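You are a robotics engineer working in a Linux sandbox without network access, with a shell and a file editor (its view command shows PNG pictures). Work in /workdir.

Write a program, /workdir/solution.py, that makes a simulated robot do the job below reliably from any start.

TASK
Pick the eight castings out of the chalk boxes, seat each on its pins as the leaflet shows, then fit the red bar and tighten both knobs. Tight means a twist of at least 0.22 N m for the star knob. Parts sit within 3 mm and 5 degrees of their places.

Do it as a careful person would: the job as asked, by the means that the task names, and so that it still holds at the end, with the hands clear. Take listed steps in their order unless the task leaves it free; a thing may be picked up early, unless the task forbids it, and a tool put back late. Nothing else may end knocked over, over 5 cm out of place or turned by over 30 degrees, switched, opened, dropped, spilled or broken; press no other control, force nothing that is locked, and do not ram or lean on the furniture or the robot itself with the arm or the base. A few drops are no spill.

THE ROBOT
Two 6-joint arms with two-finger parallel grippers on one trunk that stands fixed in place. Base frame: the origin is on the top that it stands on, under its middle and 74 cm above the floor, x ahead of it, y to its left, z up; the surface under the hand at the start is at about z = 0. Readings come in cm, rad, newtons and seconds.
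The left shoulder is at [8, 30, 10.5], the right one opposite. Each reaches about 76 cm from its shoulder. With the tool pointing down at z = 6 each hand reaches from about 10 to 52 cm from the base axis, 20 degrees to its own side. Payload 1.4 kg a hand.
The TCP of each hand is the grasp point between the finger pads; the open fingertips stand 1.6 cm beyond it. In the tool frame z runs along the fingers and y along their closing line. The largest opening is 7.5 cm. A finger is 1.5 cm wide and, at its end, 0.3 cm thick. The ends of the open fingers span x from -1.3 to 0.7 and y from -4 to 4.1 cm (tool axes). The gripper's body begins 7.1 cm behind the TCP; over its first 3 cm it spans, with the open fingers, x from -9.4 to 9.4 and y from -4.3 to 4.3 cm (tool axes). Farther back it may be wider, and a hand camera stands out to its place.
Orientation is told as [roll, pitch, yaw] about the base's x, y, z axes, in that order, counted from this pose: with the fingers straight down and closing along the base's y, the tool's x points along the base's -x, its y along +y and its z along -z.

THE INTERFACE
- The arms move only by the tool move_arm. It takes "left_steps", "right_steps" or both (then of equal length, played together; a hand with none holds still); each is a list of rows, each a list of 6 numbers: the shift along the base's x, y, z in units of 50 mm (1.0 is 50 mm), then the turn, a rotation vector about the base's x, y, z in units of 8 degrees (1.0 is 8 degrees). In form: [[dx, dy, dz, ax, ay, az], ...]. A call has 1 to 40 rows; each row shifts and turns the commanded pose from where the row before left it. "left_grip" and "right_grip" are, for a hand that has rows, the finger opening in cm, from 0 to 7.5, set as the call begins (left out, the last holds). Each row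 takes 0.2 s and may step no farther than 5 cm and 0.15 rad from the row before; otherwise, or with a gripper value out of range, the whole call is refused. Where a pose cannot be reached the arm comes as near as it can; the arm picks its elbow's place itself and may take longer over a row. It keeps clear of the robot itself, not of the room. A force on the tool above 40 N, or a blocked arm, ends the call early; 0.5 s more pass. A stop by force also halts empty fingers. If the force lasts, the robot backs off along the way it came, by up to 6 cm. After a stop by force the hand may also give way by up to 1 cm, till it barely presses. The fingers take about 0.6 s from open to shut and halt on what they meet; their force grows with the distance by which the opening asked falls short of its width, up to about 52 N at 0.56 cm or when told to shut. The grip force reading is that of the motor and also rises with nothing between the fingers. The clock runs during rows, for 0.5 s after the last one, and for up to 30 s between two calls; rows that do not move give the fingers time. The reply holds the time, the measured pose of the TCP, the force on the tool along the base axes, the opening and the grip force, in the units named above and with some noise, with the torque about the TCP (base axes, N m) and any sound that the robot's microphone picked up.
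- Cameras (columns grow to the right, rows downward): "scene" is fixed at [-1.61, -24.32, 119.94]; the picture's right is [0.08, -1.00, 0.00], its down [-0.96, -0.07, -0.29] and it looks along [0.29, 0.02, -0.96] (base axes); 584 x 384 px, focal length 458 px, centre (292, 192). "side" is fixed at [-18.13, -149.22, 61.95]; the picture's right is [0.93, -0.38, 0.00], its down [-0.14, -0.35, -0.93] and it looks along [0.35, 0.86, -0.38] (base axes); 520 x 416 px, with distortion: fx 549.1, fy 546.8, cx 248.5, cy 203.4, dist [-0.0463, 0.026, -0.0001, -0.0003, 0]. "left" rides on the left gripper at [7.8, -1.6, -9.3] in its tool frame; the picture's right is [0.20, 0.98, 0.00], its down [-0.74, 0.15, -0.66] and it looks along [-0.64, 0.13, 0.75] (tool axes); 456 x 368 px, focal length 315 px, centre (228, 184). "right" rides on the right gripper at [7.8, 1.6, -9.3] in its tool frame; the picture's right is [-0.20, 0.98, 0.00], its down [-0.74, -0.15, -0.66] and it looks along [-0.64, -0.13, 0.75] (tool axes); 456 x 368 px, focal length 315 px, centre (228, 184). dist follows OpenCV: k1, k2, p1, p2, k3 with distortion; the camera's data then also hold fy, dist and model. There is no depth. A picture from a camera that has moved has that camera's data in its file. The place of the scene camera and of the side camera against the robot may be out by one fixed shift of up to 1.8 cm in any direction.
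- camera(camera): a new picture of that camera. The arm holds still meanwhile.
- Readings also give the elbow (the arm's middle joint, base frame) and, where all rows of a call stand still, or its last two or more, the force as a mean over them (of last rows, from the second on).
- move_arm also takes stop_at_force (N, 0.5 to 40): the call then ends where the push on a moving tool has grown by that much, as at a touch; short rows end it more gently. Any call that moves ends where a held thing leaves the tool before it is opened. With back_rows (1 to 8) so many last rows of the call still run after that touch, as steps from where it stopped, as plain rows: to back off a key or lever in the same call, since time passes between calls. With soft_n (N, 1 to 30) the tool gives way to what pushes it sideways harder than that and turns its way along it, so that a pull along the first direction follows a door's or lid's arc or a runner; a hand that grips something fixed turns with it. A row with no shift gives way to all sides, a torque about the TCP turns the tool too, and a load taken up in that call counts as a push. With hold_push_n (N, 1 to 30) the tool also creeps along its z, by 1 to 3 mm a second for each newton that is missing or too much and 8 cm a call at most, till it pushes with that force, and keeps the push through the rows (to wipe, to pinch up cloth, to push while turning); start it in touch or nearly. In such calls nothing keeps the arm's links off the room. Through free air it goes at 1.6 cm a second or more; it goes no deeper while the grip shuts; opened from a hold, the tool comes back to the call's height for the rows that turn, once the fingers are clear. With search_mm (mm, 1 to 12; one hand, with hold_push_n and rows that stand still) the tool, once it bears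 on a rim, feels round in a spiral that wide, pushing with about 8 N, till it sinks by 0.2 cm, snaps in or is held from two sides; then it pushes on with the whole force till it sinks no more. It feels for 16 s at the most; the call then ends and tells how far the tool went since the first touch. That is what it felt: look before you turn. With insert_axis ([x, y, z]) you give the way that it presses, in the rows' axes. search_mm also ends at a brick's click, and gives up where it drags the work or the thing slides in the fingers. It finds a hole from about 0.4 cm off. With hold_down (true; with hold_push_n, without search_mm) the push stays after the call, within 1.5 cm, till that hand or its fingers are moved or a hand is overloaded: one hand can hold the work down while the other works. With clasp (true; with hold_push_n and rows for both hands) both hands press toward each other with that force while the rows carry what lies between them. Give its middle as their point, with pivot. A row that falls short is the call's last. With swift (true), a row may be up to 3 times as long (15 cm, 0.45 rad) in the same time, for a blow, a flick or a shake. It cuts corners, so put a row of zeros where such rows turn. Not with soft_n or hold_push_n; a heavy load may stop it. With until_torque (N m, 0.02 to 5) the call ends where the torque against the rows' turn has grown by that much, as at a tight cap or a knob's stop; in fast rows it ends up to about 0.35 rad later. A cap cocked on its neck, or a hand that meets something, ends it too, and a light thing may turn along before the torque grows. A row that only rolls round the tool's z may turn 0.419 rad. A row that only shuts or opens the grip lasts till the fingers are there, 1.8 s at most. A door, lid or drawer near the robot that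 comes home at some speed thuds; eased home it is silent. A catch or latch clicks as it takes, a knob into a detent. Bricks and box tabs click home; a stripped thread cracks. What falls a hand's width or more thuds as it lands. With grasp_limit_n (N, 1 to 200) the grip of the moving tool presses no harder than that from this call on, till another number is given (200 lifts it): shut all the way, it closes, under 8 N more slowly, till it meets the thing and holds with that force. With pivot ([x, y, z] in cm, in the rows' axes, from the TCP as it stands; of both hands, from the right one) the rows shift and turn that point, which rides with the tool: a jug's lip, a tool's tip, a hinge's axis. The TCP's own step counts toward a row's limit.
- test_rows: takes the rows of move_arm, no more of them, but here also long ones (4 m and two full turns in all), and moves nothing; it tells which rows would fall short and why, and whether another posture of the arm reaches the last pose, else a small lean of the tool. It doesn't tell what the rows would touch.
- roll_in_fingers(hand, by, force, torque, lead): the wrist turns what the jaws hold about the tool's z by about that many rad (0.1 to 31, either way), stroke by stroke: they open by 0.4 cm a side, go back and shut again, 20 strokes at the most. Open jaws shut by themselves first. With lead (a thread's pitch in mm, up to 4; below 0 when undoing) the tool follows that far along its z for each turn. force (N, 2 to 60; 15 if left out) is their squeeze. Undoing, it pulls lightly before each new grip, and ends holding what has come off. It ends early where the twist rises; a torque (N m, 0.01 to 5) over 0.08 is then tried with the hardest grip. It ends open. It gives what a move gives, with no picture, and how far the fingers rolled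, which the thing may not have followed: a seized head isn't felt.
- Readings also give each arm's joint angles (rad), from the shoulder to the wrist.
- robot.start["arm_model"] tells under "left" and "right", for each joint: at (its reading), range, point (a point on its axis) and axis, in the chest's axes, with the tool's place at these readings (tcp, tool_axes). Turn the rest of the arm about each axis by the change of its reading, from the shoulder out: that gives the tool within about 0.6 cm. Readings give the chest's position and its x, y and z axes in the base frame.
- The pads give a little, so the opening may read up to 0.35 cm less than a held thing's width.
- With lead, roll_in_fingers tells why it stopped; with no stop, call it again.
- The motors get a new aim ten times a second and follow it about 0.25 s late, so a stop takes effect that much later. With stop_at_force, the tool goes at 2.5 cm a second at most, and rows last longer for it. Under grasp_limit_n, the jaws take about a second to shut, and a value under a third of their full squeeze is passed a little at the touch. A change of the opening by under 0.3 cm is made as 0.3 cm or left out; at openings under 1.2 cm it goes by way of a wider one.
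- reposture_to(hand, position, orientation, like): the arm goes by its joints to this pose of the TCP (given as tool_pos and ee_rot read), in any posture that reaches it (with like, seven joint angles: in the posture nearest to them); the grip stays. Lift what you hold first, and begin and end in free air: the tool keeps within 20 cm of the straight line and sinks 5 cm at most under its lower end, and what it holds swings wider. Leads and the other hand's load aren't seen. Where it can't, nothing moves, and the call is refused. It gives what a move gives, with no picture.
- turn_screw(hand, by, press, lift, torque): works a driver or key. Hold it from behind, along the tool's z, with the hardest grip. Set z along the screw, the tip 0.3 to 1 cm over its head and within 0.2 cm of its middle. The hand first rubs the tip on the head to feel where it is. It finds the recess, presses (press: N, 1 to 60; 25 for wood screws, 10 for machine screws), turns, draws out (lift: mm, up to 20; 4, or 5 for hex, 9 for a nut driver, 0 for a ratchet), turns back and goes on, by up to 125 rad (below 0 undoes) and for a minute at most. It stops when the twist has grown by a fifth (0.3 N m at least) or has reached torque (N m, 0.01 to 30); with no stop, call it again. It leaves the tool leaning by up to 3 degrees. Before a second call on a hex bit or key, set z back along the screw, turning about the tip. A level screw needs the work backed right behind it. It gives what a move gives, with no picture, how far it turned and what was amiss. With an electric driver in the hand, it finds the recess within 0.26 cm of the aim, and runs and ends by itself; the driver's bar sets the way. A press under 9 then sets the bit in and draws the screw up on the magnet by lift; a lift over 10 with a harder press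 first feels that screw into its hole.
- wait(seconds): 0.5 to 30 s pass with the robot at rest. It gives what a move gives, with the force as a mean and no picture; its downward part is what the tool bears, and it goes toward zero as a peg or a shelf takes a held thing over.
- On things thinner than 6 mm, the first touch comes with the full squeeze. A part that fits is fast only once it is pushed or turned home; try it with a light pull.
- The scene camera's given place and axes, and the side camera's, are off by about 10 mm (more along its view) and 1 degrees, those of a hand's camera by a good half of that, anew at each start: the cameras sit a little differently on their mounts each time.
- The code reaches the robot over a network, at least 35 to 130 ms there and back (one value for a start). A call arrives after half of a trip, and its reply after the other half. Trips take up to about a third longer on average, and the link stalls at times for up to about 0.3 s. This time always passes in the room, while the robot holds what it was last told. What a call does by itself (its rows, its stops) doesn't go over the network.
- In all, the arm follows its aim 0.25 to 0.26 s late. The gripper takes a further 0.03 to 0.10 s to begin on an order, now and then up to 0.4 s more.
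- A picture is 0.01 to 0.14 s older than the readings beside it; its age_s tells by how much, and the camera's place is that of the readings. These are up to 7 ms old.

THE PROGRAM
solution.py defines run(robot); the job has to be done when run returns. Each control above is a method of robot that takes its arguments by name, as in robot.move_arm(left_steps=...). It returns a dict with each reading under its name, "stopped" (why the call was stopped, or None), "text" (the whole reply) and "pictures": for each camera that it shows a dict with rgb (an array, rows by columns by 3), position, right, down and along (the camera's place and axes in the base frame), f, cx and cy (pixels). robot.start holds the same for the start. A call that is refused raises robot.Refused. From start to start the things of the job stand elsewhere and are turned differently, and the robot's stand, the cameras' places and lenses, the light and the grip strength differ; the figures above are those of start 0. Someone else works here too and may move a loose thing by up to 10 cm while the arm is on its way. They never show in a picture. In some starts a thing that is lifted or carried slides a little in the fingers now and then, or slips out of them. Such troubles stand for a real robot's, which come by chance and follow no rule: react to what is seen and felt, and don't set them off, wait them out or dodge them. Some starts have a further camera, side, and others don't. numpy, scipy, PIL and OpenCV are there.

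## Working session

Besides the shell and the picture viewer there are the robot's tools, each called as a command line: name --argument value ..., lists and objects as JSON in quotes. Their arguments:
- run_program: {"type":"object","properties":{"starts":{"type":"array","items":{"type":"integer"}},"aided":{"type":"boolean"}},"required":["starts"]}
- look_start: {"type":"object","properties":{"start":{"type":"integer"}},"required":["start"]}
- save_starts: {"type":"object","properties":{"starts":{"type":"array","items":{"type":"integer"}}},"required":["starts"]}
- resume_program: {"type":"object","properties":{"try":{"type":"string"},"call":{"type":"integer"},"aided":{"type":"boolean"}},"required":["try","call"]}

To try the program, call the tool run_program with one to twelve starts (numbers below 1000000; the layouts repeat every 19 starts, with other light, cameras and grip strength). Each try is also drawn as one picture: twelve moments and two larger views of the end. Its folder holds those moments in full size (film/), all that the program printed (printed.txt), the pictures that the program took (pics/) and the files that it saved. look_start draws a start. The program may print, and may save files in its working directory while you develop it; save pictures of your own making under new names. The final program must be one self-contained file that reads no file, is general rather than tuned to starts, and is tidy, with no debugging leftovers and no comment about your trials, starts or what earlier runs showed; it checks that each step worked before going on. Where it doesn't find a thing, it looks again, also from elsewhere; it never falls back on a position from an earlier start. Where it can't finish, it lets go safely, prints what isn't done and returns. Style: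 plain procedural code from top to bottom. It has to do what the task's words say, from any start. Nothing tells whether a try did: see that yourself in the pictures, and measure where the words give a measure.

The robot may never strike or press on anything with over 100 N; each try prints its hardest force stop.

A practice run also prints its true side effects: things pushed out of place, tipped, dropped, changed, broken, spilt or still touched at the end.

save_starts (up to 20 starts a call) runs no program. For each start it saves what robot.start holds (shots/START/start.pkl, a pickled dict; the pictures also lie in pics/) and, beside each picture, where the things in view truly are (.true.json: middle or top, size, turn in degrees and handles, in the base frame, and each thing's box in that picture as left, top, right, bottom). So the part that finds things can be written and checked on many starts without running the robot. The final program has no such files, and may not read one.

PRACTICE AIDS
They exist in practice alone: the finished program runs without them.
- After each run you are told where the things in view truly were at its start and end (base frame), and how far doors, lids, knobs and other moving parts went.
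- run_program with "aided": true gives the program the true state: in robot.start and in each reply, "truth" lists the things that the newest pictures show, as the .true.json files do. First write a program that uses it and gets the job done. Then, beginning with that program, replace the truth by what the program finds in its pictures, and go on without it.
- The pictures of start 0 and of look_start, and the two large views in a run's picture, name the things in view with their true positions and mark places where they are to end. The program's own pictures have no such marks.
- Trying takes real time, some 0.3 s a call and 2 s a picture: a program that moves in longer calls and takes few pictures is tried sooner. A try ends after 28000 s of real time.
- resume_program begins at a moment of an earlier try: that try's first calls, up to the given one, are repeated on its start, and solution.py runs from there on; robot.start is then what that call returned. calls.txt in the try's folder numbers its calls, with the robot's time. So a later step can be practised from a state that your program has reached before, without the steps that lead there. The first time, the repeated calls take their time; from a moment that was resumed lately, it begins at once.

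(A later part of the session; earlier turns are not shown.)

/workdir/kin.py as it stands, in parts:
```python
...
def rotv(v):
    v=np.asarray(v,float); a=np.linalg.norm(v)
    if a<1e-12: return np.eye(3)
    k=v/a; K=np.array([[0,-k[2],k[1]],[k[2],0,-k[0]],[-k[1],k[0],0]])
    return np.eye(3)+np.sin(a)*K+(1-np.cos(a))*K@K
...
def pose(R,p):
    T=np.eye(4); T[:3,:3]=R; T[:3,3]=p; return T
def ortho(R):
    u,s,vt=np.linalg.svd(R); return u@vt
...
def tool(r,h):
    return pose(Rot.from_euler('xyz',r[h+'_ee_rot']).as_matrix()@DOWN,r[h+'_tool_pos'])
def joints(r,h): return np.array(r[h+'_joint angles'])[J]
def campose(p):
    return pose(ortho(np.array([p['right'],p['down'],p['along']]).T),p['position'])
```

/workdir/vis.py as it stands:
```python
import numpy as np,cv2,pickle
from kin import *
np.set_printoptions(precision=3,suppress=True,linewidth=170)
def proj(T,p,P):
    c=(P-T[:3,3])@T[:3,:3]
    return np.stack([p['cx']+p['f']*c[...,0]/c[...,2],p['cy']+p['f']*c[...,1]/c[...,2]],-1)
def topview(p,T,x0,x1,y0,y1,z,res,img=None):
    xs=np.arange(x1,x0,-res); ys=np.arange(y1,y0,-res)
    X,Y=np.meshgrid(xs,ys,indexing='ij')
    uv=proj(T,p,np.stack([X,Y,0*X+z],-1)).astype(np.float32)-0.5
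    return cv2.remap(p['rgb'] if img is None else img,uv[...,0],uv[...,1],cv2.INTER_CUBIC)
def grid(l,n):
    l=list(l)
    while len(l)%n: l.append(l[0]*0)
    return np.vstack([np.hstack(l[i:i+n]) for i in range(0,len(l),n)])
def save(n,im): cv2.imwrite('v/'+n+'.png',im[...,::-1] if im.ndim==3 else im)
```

View /workdir/v/a.png

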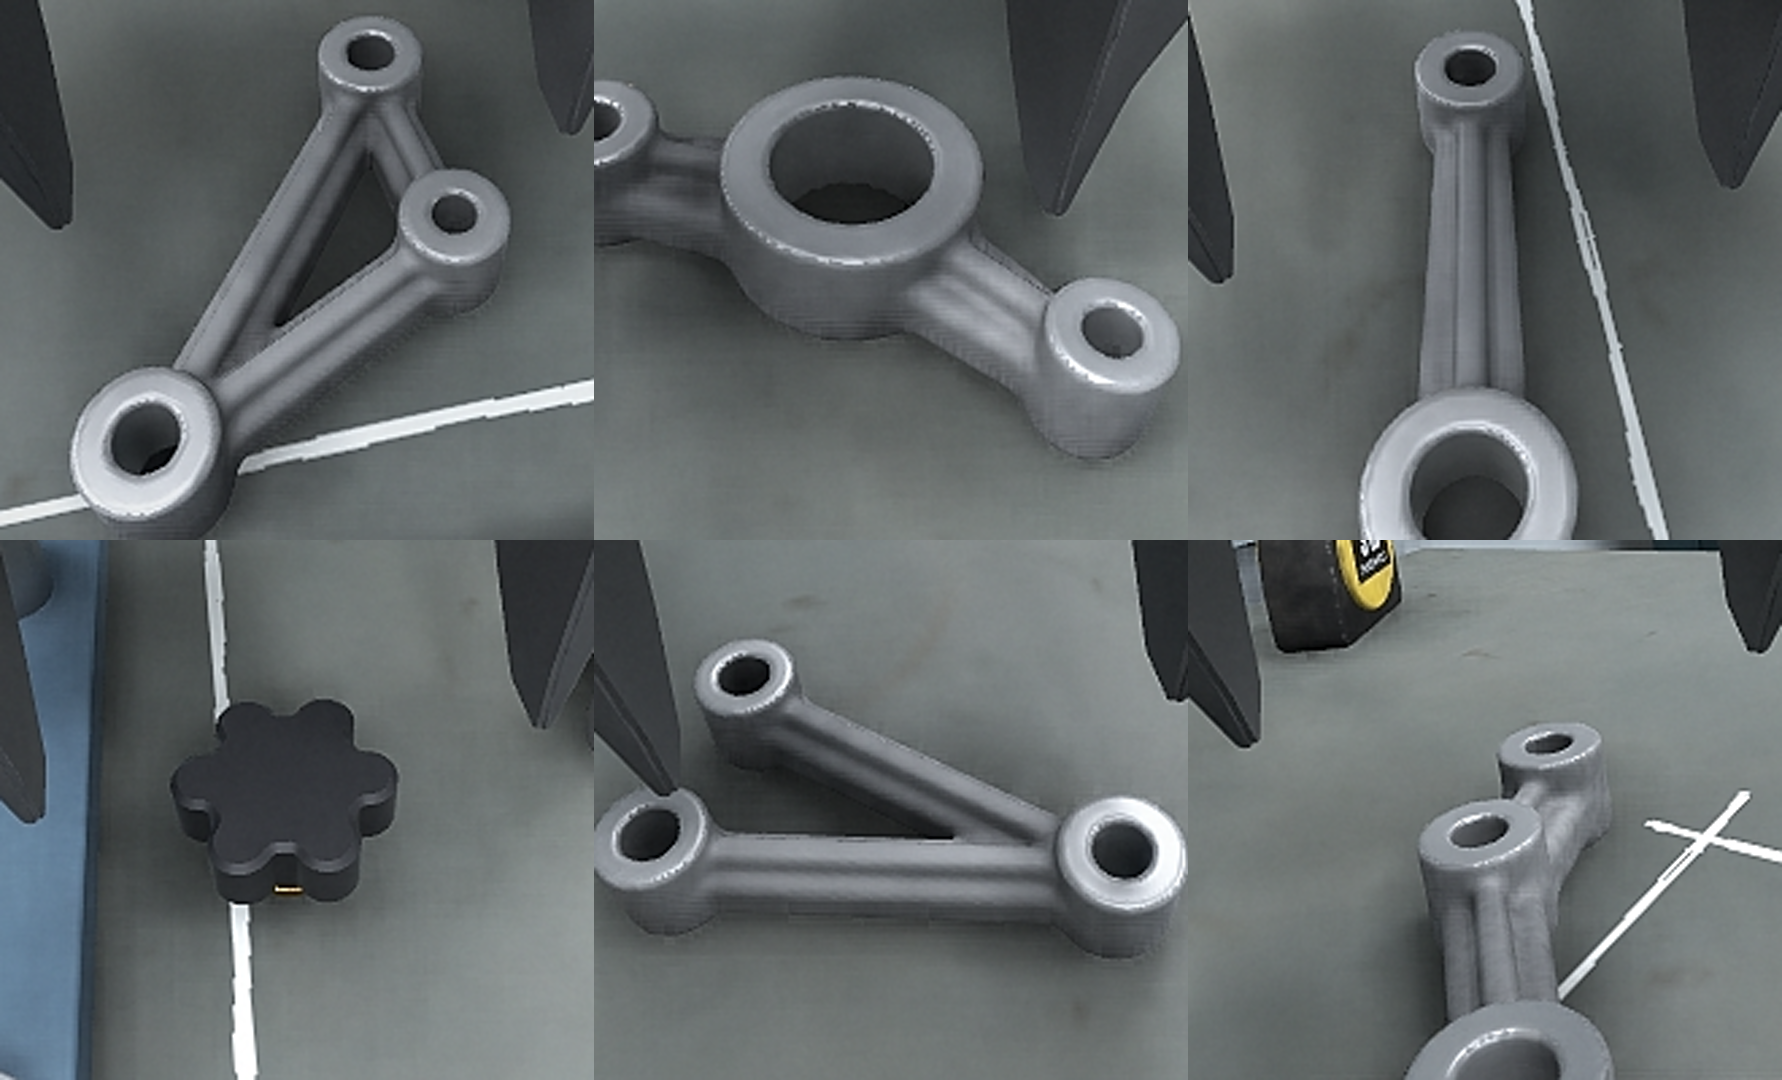

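```bash
cd /workdir; python3 -c "
from vis import *
s,log=pickle.load(open('runs/004_start10/log.pkl','rb'))
L=[r for r in log if r['pictures']]
print([r['before']['right_finger_gap'] for r in L[:7]])
def g(i):
    im=L[i]['pictures']['right']['rgb'].astype(float); im=(255*(im/255)**.55).astype(np.uint8)
    im=cv2.resize(im[110:],None,fx=2,fy=2,interpolation=cv2.INTER_CUBIC)
    for x in range(0,456,50): cv2.line(im,(2*x,0),(2*x,8),(255,0,0)); cv2.putText(im,str(x),(2*x,18),0,.4,(255,0,0))
    for y in range(150,368,50): cv2.line(im,(0,2*(y-110)),(8,2*(y-110)),(255,0,0)); cv2.putText(im,str(y),(8,2*(y-110)),0,.4,(255,0,0))
    return im
save('a',grid([g(13),g(2),g(4),g(6)],2))
"

```

```text
[7.49, 6.01, 4.49, 3.0, 1.99, 1.21, 0.0]
```

View /workdir/v/a.png

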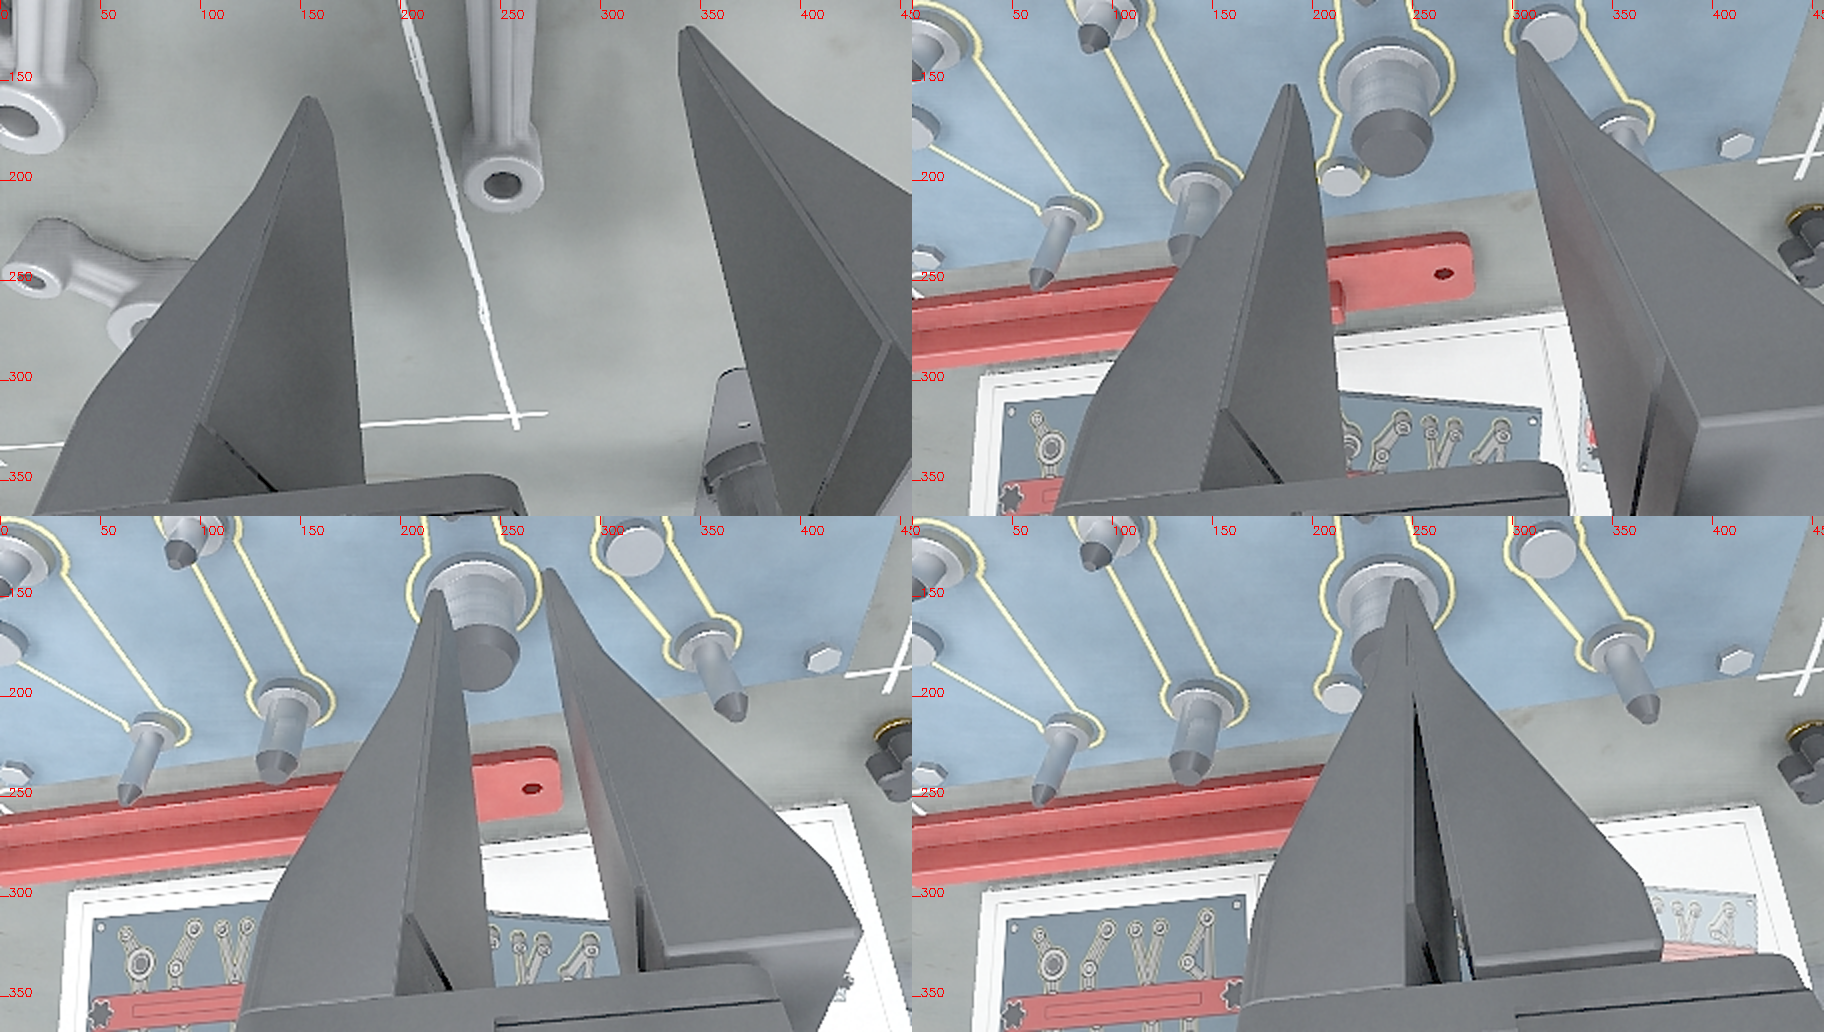

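```bash
cd /workdir; cat > fing.py <<'E'
from vis import *
from scipy.optimize import least_squares
s,log=pickle.load(open('runs/004_start10/log.pkl','rb'))
L=[r for r in log if r['pictures']]
M=np.array([np.linalg.inv(tool(r['before'],'right'))@campose(r['pictures']['right']) for r in L]).mean(0); print(M)
CAM=pose(ortho(M[:3,:3]),M[:3,3]); p=L[0]['pictures']['right']
# vertex, gap, side, pixel
O=[(0,7.49,-1,155,158.3),(0,7.49,1,343,123.3),(0,4.49,-1,189,152),(0,4.49,1,305.5,130),(0,2,-1,217.5,146.5),(0,2,1,275,136),
(1,7.49,-1,166.5,178),(1,7.49,1,339.5,146.5),(1,4.49,-1,198,171),(1,4.49,1,302.5,151),
(2,7.49,-1,128,203),(2,7.49,1,386,162),(2,4.49,-1,166,199),(2,4.49,1,341,172),(2,2,-1,198,195),(2,2,1,303,177),(2,0,1,271,183),
(3,7.49,-1,101,323),(3,7.49,1,445,281),(3,4.49,-1,156,315),(3,4.49,1,374,289),(3,2,-1,205,309),(3,2,1,319,296),
(4,7.49,-1,47,304),(4,4.49,-1,98,297),(4,2,-1,140,295),(4,2,1,416,285),(4,0,1,362,292)]
def res(x):
    T=CAM@pose(rotv(x[:3]),x[3:6]); V=x[6:].reshape(-1,3)
    return np.r_[np.ravel([proj(T,p,V[v]*[1,sd,1]+[0,sd*g/2,0])-[a,b] for v,g,sd,a,b in O]),x[:3]*50,x[3:6]*1,(V[0,2]-1.6)*30,(V[0,0]-.2)*3]
o=least_squares(res,np.r_[np.zeros(6),0,.1,1.6,-1,0,1,0,.5,0,1,0,-4,1,2,-3],loss='soft_l1')
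print(np.degrees(o.x[:3]),o.x[3:6],o.x[6:].reshape(-1,3),o.fun,sep='\n')
ims=[]
for s in range(0,19):
    d=pickle.load(open(f'shots/{s}/start.pkl','rb'))
    ims.append(cv2.resize(d['pictures']['right']['rgb'],None,fx=.6,fy=.6,interpolation=cv2.INTER_AREA))
save('a',grid(ims[:18],6))
E
python3 fing.py
```

```text
[[-0.204 -0.738 -0.644  7.774]
 [ 0.979 -0.153 -0.134  1.62 ]
 [ 0.    -0.657  0.754 -9.29 ]
 [ 0.     0.     0.     1.   ]]
[0.028 0.384 0.493]
[-0.89   0.422  0.238]
[[ 0.234  0.206  1.6  ]
 [-0.695  0.014  1.382]
 [ 0.221  0.817 -1.165]
 [ 0.421  0.367 -5.604]
 [-0.406  2.743 -4.506]]
[  0.334  -0.545   0.558   0.256  -0.12   -0.34    0.044   0.463  -0.039  -0.033  -0.151   0.04   -0.423  -1.528   0.095  -0.033   0.773  -0.182   0.461   1.802  -0.649
   2.67    0.586   1.358   0.33    0.308  -0.945  -1.047   1.692  -1.137  -0.308   0.051   2.47   -1.179  -0.511  -1.932  -0.224   0.551   0.41   -0.351   0.48    0.62
  -0.061   0.079  -0.08   -0.003   4.95    2.336  -0.909   3.746  -4.039   0.933 -15.269 -21.853  -0.067 -24.049   0.024   0.335   0.43   -0.89    0.422   0.238   0.003
   0.101]
```

View /workdir/v/a.png

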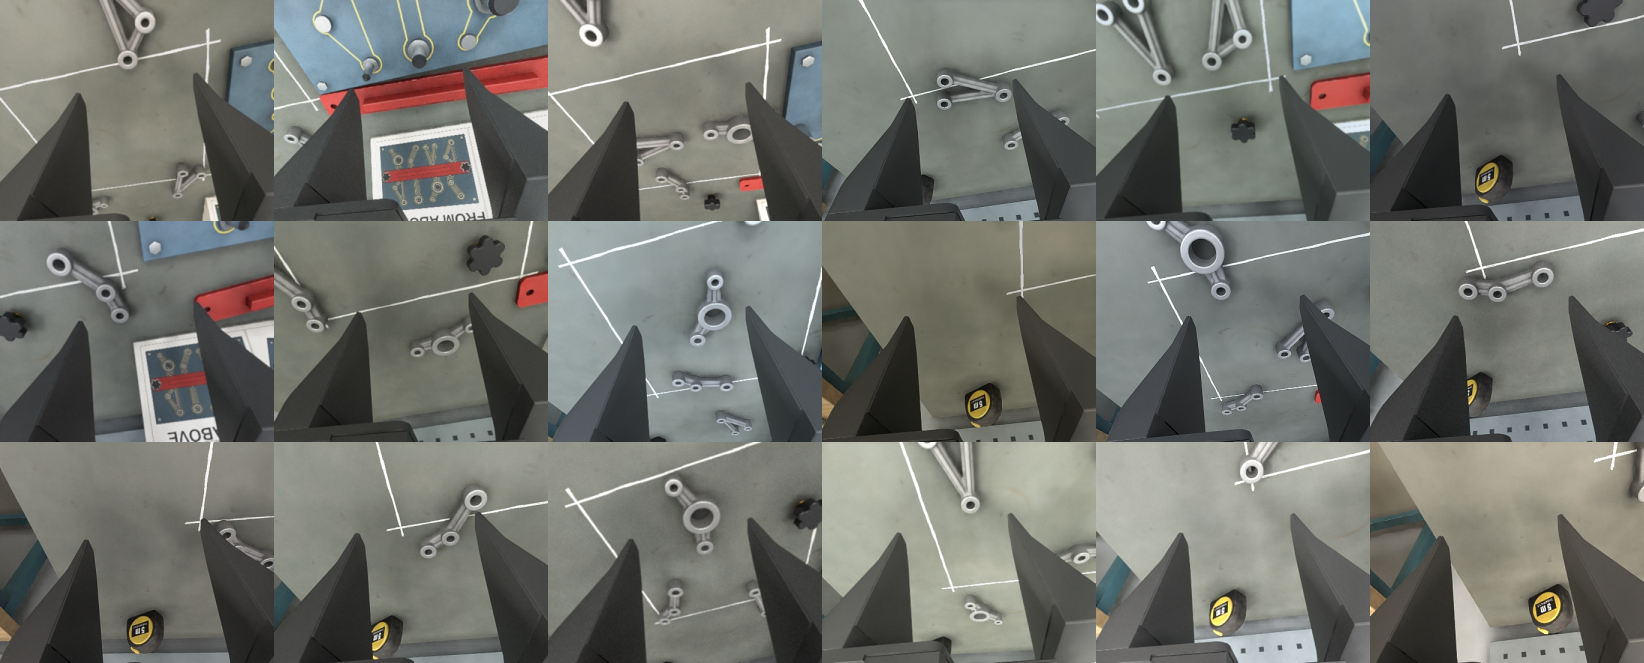

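```bash
cd /workdir; mkdir -p src; cat > src/10_geom.py <<'E'

# ---------------------------------------------------------------- poses

def turn(x=0.0, y=0.0, z=0.0):
    """The pose that turns by this rotation vector."""
    T = np.eye(4)
    T[:3, :3] = cv2.Rodrigues(np.array([x, y, z], float))[0]
    return T


def shift(x=0.0, y=0.0, z=0.0):
    T = np.eye(4)
    T[:3, 3] = x, y, z
    return T


def flat(x, y, yaw, z=0.0):
    """The pose of a thing that lies level."""
    return shift(x, y, z) @ turn(z=yaw)


def twist(v):
    """The pose of six numbers: rotation vector, then shift."""
    return shift(*v[3:6]) @ turn(*v[:3])


def untwist(T):
    return np.r_[Rotation.from_matrix(T[:3, :3]).as_rotvec(), T[:3, 3]]


def yaw_of(T):
    return np.arctan2(T[1, 0] - T[0, 1], T[0, 0] + T[1, 1])


def tilt_of(T):
    return np.arccos(np.clip(T[2, 2], -1, 1))


def levelled(T, z=None):
    return flat(T[0, 3], T[1, 3], yaw_of(T), T[2, 3] if z is None else z)


def apply(T, points):
    return np.asarray(points) @ T[:3, :3].T + T[:3, 3]


def at_height(xy, z):
    xy = np.asarray(xy, float)
    return np.concatenate([xy, np.broadcast_to(z, xy.shape[:-1])[..., None]], -1)


def spokes(count):
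    angles = np.arange(count) * 2 * np.pi / count
    return np.c_[np.cos(angles), np.sin(angles)]


def wrap(angle):
    return (angle + np.pi) % (2 * np.pi) - np.pi


def forward(side, q):
    """The tool's pose at joint angles (azimuth, shoulder, elbow, pitch, yaw, roll)."""
    return (shift(*BASE[side], SHOULDER_Z) @ turn(z=q[0]) @ shift(SHOULDER_OUT) @ turn(y=q[1])
            @ shift(z=UPPER_ARM) @ turn(y=q[2] - np.pi / 2) @ shift(FOREARM[0], 0, FOREARM[1])
            @ turn(y=q[3] - np.pi / 2) @ shift(z=-WRIST) @ turn(x=q[4]) @ shift(z=-HAND)
            @ turn(z=q[5]) @ shift(-TCP_OUT) @ DOWN)


def inverse(side, T):
    """The joint angles for one tool pose or a stack of them; NaN where it is too far."""
    x, z = T[..., :3, 0], T[..., :3, 2]
    w = T[..., :3, 3] - TCP_OUT * x - HAND * z - [*BASE[side], SHOULDER_Z]
    azimuth = np.arctan2(w[..., 1], w[..., 0])
    c, s = np.cos(azimuth), np.sin(azimuth)
    yaw = np.arcsin(np.clip(c * z[..., 1] - s * z[..., 0], -1, 1))
    pitch = np.arctan2(-c * z[..., 0] - s * z[..., 1], -z[..., 2])
    ahead = np.stack([c * np.cos(pitch), s * np.cos(pitch), -np.sin(pitch)], -1)
    roll = np.arctan2(-(x * np.cross(ahead, z)).sum(-1), -(x * ahead).sum(-1))
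    r = np.hypot(w[..., 0], w[..., 1]) - SHOULDER_OUT + WRIST * np.sin(pitch)
    h = w[..., 2] + WRIST * np.cos(pitch)
    length = np.hypot(*FOREARM)
    with np.errstate(invalid="ignore"):
        bend = np.arccos((r * r + h * h - UPPER_ARM ** 2 - length ** 2) / (2 * UPPER_ARM * length))
    shoulder = np.arctan2(r, h) - np.arctan2(length * np.sin(bend), UPPER_ARM + length * np.cos(bend))
    elbow = bend + np.arctan2(FOREARM[1], FOREARM[0])
    return np.stack([azimuth, shoulder, elbow, pitch + np.pi - shoulder - elbow, yaw, roll], -1)
E
cat > src/00_head.py <<'E'
"""Load the pin jig: seat eight castings, fit the red keeper bar, tighten both star knobs.

Lengths are in cm and angles in rad. A pose is a 4 x 4 matrix. The scene camera gives the rough
places. The hand cameras give the exact ones: they see the fingers, the thing between them and
the yellow outlines on the jig in one picture, so the arms' own errors drop out.
"""
import cv2
import numpy as np
from numpy.linalg import inv, norm
from scipy.optimize import least_squares
from scipy.spatial.transform import Rotation

DEG = np.pi / 180

# ---------------------------------------------------------------- the robot

SIDES = ("left", "right")
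BASE = {"left": (6.0, 30.0), "right": (6.0, -30.0)}
SHOULDER_Z, SHOULDER_OUT, UPPER_ARM, FOREARM = 10.5, 2.0, 26.4, (24.5, 6.0)
WRIST, HAND, TCP_OUT = 7.39, 16.64, 4.4
DOWN = np.diag([-1.0, 1.0, -1.0, 1.0])
OPEN = 7.5
E
cat > build.sh <<'E'
#!/bin/bash
cd /workdir; cat src/*.py > sol.py
E
chmod +x build.sh; ./build.sh; python3 -c "
from sol import *
import kin,pickle
np.set_printoptions(precision=3,suppress=True,linewidth=170)
s,log=pickle.load(open('runs/004_start10/log.pkl','rb'))
for r in [r for r in log if 'cmd' in r][-50::6]:
  for h in SIDES:
    T=kin.tool(r,h); q=inverse(h,T); j=kin.joints(r,h)
    sg=1 if h=='right' else -1
    print(h,np.abs(forward(h,q)-T).max().round(6),q-[sg*j[0],j[1],j[2],j[3],-sg*(j[4]-np.pi/2),-sg*j[5]])
"
```

```text
left 0.0 [-0.    -0.     0.001 -0.     0.001 -0.002]
right 0.0 [ 0.001 -0.001  0.001 -0.002 -0.    -0.001]
left 0.0 [-0.    -0.     0.001 -0.     0.001 -0.002]
right 0.0 [-0.    -0.     0.002 -0.001 -0.    -0.001]
left 0.0 [-0.    -0.     0.001 -0.     0.001 -0.002]
right 0.0 [-0.001  0.    -0.002  0.002  0.001  0.001]
left 0.0 [-0.    -0.     0.001 -0.     0.001 -0.002]
right 0.0 [ 0.    -0.001  0.001 -0.001 -0.001 -0.001]
left 0.0 [-0.    -0.     0.001 -0.     0.001 -0.002]
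right 0.0 [-0.     0.    -0.     0.001  0.001  0.   ]
left 0.0 [-0.    -0.     0.001 -0.     0.001 -0.002]
right 0.0 [-0.    -0.     0.001 -0.003 -0.    -0.001]
left 0.0 [-0.    -0.     0.001 -0.     0.001 -0.002]
right 0.0 [ 0.001  0.002 -0.001  0.002  0.001  0.001]
left 0.0 [-0.    -0.     0.001 -0.     0.001 -0.002]
right 0.0 [-0.    -0.001 -0.001  0.002  0.001  0.001]
left 0.0 [-0.    -0.     0.001 -0.     0.001 -0.002]
right 0.0 [ 0.    -0.001 -0.     0.     0.    -0.001]
```

```bash
cd /workdir; cat > src/20_edges.py <<'E'

# ---------------------------------------------------------------- pictures and edges

def prepared(picture):
    """Adds the given camera pose and the channels that the finders work on."""
    rgb = picture["rgb"].astype(np.float32)
    axes = Rotation.from_matrix(np.c_[picture["right"], picture["down"], picture["along"]])
    given = shift(*picture["position"])
    given[:3, :3] = axes.as_matrix()
    grey = rgb.mean(2)
    return dict(picture, given=given, pose=given, colour=rgb,
                shade=cv2.GaussianBlur(np.log(grey + 30), (0, 0), 0.7),
                red=cv2.GaussianBlur(np.log((rgb[..., 0] + 30) / (rgb[..., 1] + 30)), (0, 0), 0.7),
                hidden=np.zeros(grey.shape, np.float32))


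def project(pic, T, points):
    """The pixels of points of a thing whose pose is T."""
    p = apply(inv(pic["pose"]) @ T, points)
    return p[..., :2] / np.maximum(p[..., 2:], 0.1) * pic["f"] + [pic["cx"], pic["cy"]]


def on_plane(pic, camera, pixels, z):
    """Where the rays of these pixels meet the plane at height z, and how far off that is."""
    rays = at_height((pixels - [pic["cx"], pic["cy"]]) / pic["f"], 1.0) @ camera[:3, :3].T
    depth = (z - camera[2, 3]) / np.minimum(rays[..., 2], -1e-3)
    return camera[:2, 3] + rays[..., :2] * depth[..., None], depth


def sample(image, pixels):
    uv = (pixels.reshape(-1, pixels.shape[-2], 2) - 0.5).astype(np.float32)
    values = [cv2.remap(image, uv[i:i + 30000], None, cv2.INTER_LINEAR, borderMode=cv2.BORDER_REPLICATE)
              for i in range(0, len(uv), 30000)]
    return np.concatenate(values).reshape(pixels.shape[:-1] + image.shape[2:])


def in_sight(pic, pixels):
    rows, columns = pic["hidden"].shape
    inside = ((pixels > 2) & (pixels < [columns - 2, rows - 2])).all(-1)
    return inside & (sample(pic["hidden"], pixels) < 0.5)


def edge_points(points, along, brighter):
    """Edge model: each point with a step along its edge and a step toward the brighter side."""
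    return np.stack([points, points + 0.02 * along, points + 0.02 * brighter], 1)


def level_edges(xy, z, brighter):
    return edge_points(at_height(xy, z), at_height(brighter[:, ::-1] * [-1, 1], 0.0), at_height(brighter, 0.0))


def edge_pixels(pic, T, edges):
    uv = project(pic, T, edges)
    normal = (uv[:, 1] - uv[:, 0])[:, ::-1] * [-1, 1]
    normal *= (np.sign((normal * (uv[:, 2] - uv[:, 0])).sum(1)) / (norm(normal, axis=1) + 1e-9))[:, None]
    return uv[:, 0], normal


def best_shift(pic, channel, edges, T, shifts, blur=1.5):
    """Of T moved by each of these shifts, the pose whose edges match best, and its score."""
    image = cv2.GaussianBlur(pic[channel], (0, 0), blur)
    normal = edge_pixels(pic, T, edges)[1] * blur
    uv = project(pic, T, edges[:, 0] + shifts[:, None])
    slope = sample(image, uv + normal) - sample(image, uv - normal)
    score = (np.tanh(slope / 0.12) * in_sight(pic, uv)).mean(1)
    return T @ shift(*shifts[score.argmax()]), score.max()


def solve(residuals, v, steps, soft):
    """Gauss-Newton steps on robustly weighted pixel errors and a unit prior around zero."""
    for _ in range(steps):
        r = residuals(v)
        jacobian = np.stack([(residuals(v + 1e-3 * d) - r) / 1e-3 for d in np.eye(len(v))], 1)
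        weighted = jacobian.T / (1 + (r / soft) ** 2) * PIXEL_WEIGHT
        v = v - np.linalg.solve(weighted @ jacobian + np.eye(len(v)), weighted @ r + v)
    return v


def fit_edges(pic, channel, edges, prior, spread, start=None, reaches=(6, 4, 2.5, 1.5)):
    """The pose near the prior that lays the model on the picture's edges.

    spread is the prior's uncertainty as a twist. Also tells which points found their edge
    and which are in sight.
    """
    v = np.zeros(6) if start is None else untwist(inv(prior) @ start) / spread
    for reach in reaches:
        uv, normal = edge_pixels(pic, prior @ twist(v * spread), edges)
        steps = np.arange(-reach - 1, reach + 1.1, 0.25)
        profile = sample(pic[channel], uv[:, None] + steps[:, None] * normal[:, None])
        slope, steps = profile[:, 8:] - profile[:, :-8], steps[4:-4]
        pick = (slope * np.exp(-0.5 * (steps / reach) ** 2)).argmax(1)
        seen = in_sight(pic, uv)
        good = seen & (slope[np.arange(len(uv)), pick] > 0.06) & (abs(steps[pick]) < reach)
        goal = ((uv + steps[pick, None] * normal) * normal).sum(1)

        def errors(v):
            return ((project(pic, prior @ twist(v * spread), edges[:, 0]) * normal).sum(1) - goal)[good]

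        v = solve(errors, v, 3, reach / 3)
    good[good] = abs(errors(v)) < 1.0
    return prior @ twist(v * spread), good, seen


def grid_of(*spans):
    """All points of a grid, each axis given as (half width, step)."""
    axes = [np.arange(-half, half + 1e-6, step) for half, step in spans]
    return np.stack(np.meshgrid(*axes, indexing="ij"), -1).reshape(-1, len(spans))
E
cat >> src/00_head.py <<'E'
PIXEL_WEIGHT = 0.5
E
./build.sh; cat > fing2.py <<'E'
from sol import *
import pickle,kin
from vis import save,grid
np.set_printoptions(precision=3,suppress=True,linewidth=170)
V=np.array([[0,2.3,-3.8],[.22,.82,-1.17],[.23,.33,1.55],[-.2,0,1.6],[-.7,0,1.38],[-1.7,.05,-2.5]])
SEG=[(0,1,10),(1,2,10),(2,3,3),(3,4,4),(4,5,14)]
def fedges(V,gap):
    out=[]
    for sd in(-1,1):
        W=(V+[0,gap/2,0])*[1,sd,1]
        for i,j,n in SEG:
            t=(np.arange(n)+.5)[:,None]/n; P=W[i]+t*(W[j]-W[i]); d=(W[j]-W[i])/norm(W[j]-W[i])
            b=P-(np.array([-.2,gap/2+.3,0])*[1,sd,1]); b=np.tile([[0,sd,0],[0,sd,0],[0,0,1],[-.5,-sd,.5],[-1,-sd,0]][i],(n,1))
            out.append(edge_points(P,d,b))
    return np.concatenate(out)
pics=[]
for s in range(19):
    d=pickle.load(open(f'shots/{s}/start.pkl','rb'))
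    for h in SIDES: pics.append((h,prepared(d['pictures'][h]),7.5,kin.tool(d,h)))
for h in SIDES:
    M=np.mean([inv(T)@p['given'] for hh,p,g,T in pics if hh==h],0); print(h,M)
    for hh,p,g,T in pics:
        if hh==h: p['pose']=kin.pose(kin.ortho(M[:3,:3]),M[:3,3])
SP=np.array([.01,.01,.01,.6,.6,.6])
Ts=[best_shift(p,'shade',fedges(V,g),np.eye(4),grid_of((1.6,.16),(1.6,.16),(1.6,.16)),2.5)[0] for h,p,g,_ in pics]
for it in range(4):
    R=[fit_edges(p,'shade',fedges(V,g),np.eye(4),SP,T) for (h,p,g,_),T in zip(pics,Ts)]
    Ts=[r[0] for r in R]
    print(np.array([r[1].mean() for r in R]).round(2))
    obs=[]
    for (h,p,g,_),T in zip(pics,Ts):
        uv,n=edge_pixels(p,T,fedges(V,g)); st=np.arange(-7,7.1,.25)
        pr=sample(p['shade'],uv[:,None]+st[:,None]*n[:,None]); sl=pr[:,8:]-pr[:,:-8]; k=sl.argmax(1)
        obs.append((uv+st[4:-4][k,None]*n,n,sl.max(1)>.1))
    X=np.array([untwist(T) for T in Ts]); mean=X.mean(0); print('mean',mean,'sd',X.std(0))
    def res(x):
        return np.concatenate([(((project(p,T,fedges(x.reshape(-1,3),g)[:,0])-u)*n).sum(1))[m] for (h,p,g,_),T,(u,n,m) in zip(pics,Ts,obs)]+[(x-V.ravel())*10])
    V=least_squares(res,V.ravel(),loss='cauchy',f_scale=.5,max_nfev=8).x.reshape(-1,3); print(V)
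print(np.c_[np.degrees(X[:,:3]),X[:,3:]][:8])
ims=[]
for (h,p,g,_),T in list(zip(pics,Ts))[8:14]:
    im=p['rgb'].copy()
    for u in project(p,T,fedges(V,g)[:,0]): cv2.circle(im,tuple(int(a) for a in u),1,(255,0,0),-1)
    ims.append(im[90:300])
save('a',grid(ims,3))
E
time python3 fing2.py | tail -32
```

```text
[[ 0.145  2.253 -4.27 ]
 [ 0.202  0.854 -1.116]
 [ 0.26   0.283  1.699]
 [ 0.005  0.04   1.536]
 [-0.903  0.031  1.482]
 [-3.173  0.119 -0.937]]
[0.87 0.96 0.91 0.87 0.9  0.95 0.96 0.99 0.98 1.   0.96 0.96 0.95 0.95 0.88 0.99 1.   0.95 0.95 0.87 0.91 0.91 0.99 0.91 1.   0.95 0.95 0.95 0.95 0.96 0.95 0.99 0.95
 0.96 0.95 0.79 0.99 0.94]
mean [-0.001  0.002  0.001  0.364  0.071 -0.046] sd [0.006 0.003 0.003 0.413 0.35  0.459]
[[ 0.154  2.24  -4.276]
 [ 0.207  0.853 -1.126]
 [ 0.258  0.295  1.668]
 [ 0.132  0.044  1.543]
 [-0.908  0.036  1.489]
 [-3.172  0.118 -0.938]]
[0.87 0.96 0.91 0.85 0.91 0.95 0.96 0.99 0.98 1.   0.99 0.96 0.95 0.93 0.89 0.99 1.   0.95 0.96 0.88 0.91 0.91 0.96 0.91 1.   0.95 0.95 0.95 0.95 0.96 0.95 0.99 0.95
 0.98 0.98 0.8  1.   0.94]
mean [-0.001  0.001  0.001  0.363  0.072 -0.048] sd [0.006 0.003 0.003 0.414 0.349 0.46 ]
[[ 0.165  2.227 -4.282]
 [ 0.211  0.849 -1.124]
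 [ 0.26   0.309  1.613]
 [ 0.205  0.047  1.542]
 [-0.911  0.04   1.51 ]
 [-3.173  0.119 -0.937]]
[[ 0.33  -0.016 -0.139  0.953 -0.551 -0.527]
 [-0.206 -0.224  0.248  0.882  0.036 -0.341]
 [ 0.07   0.186  0.166  0.941 -0.031 -0.733]
 [-0.095  0.055  0.041  0.952 -0.088  0.184]
 [-0.022  0.15   0.069  0.593 -0.521 -0.128]
 [-0.682 -0.053  0.398  0.657  0.112 -1.079]
 [ 0.149  0.072 -0.01   0.399  0.336  0.009]
 [ 0.06   0.344 -0.107 -0.198  0.047  0.528]]
real	0m12.829s
user	0m13.836s
sys	0m1.007s
```

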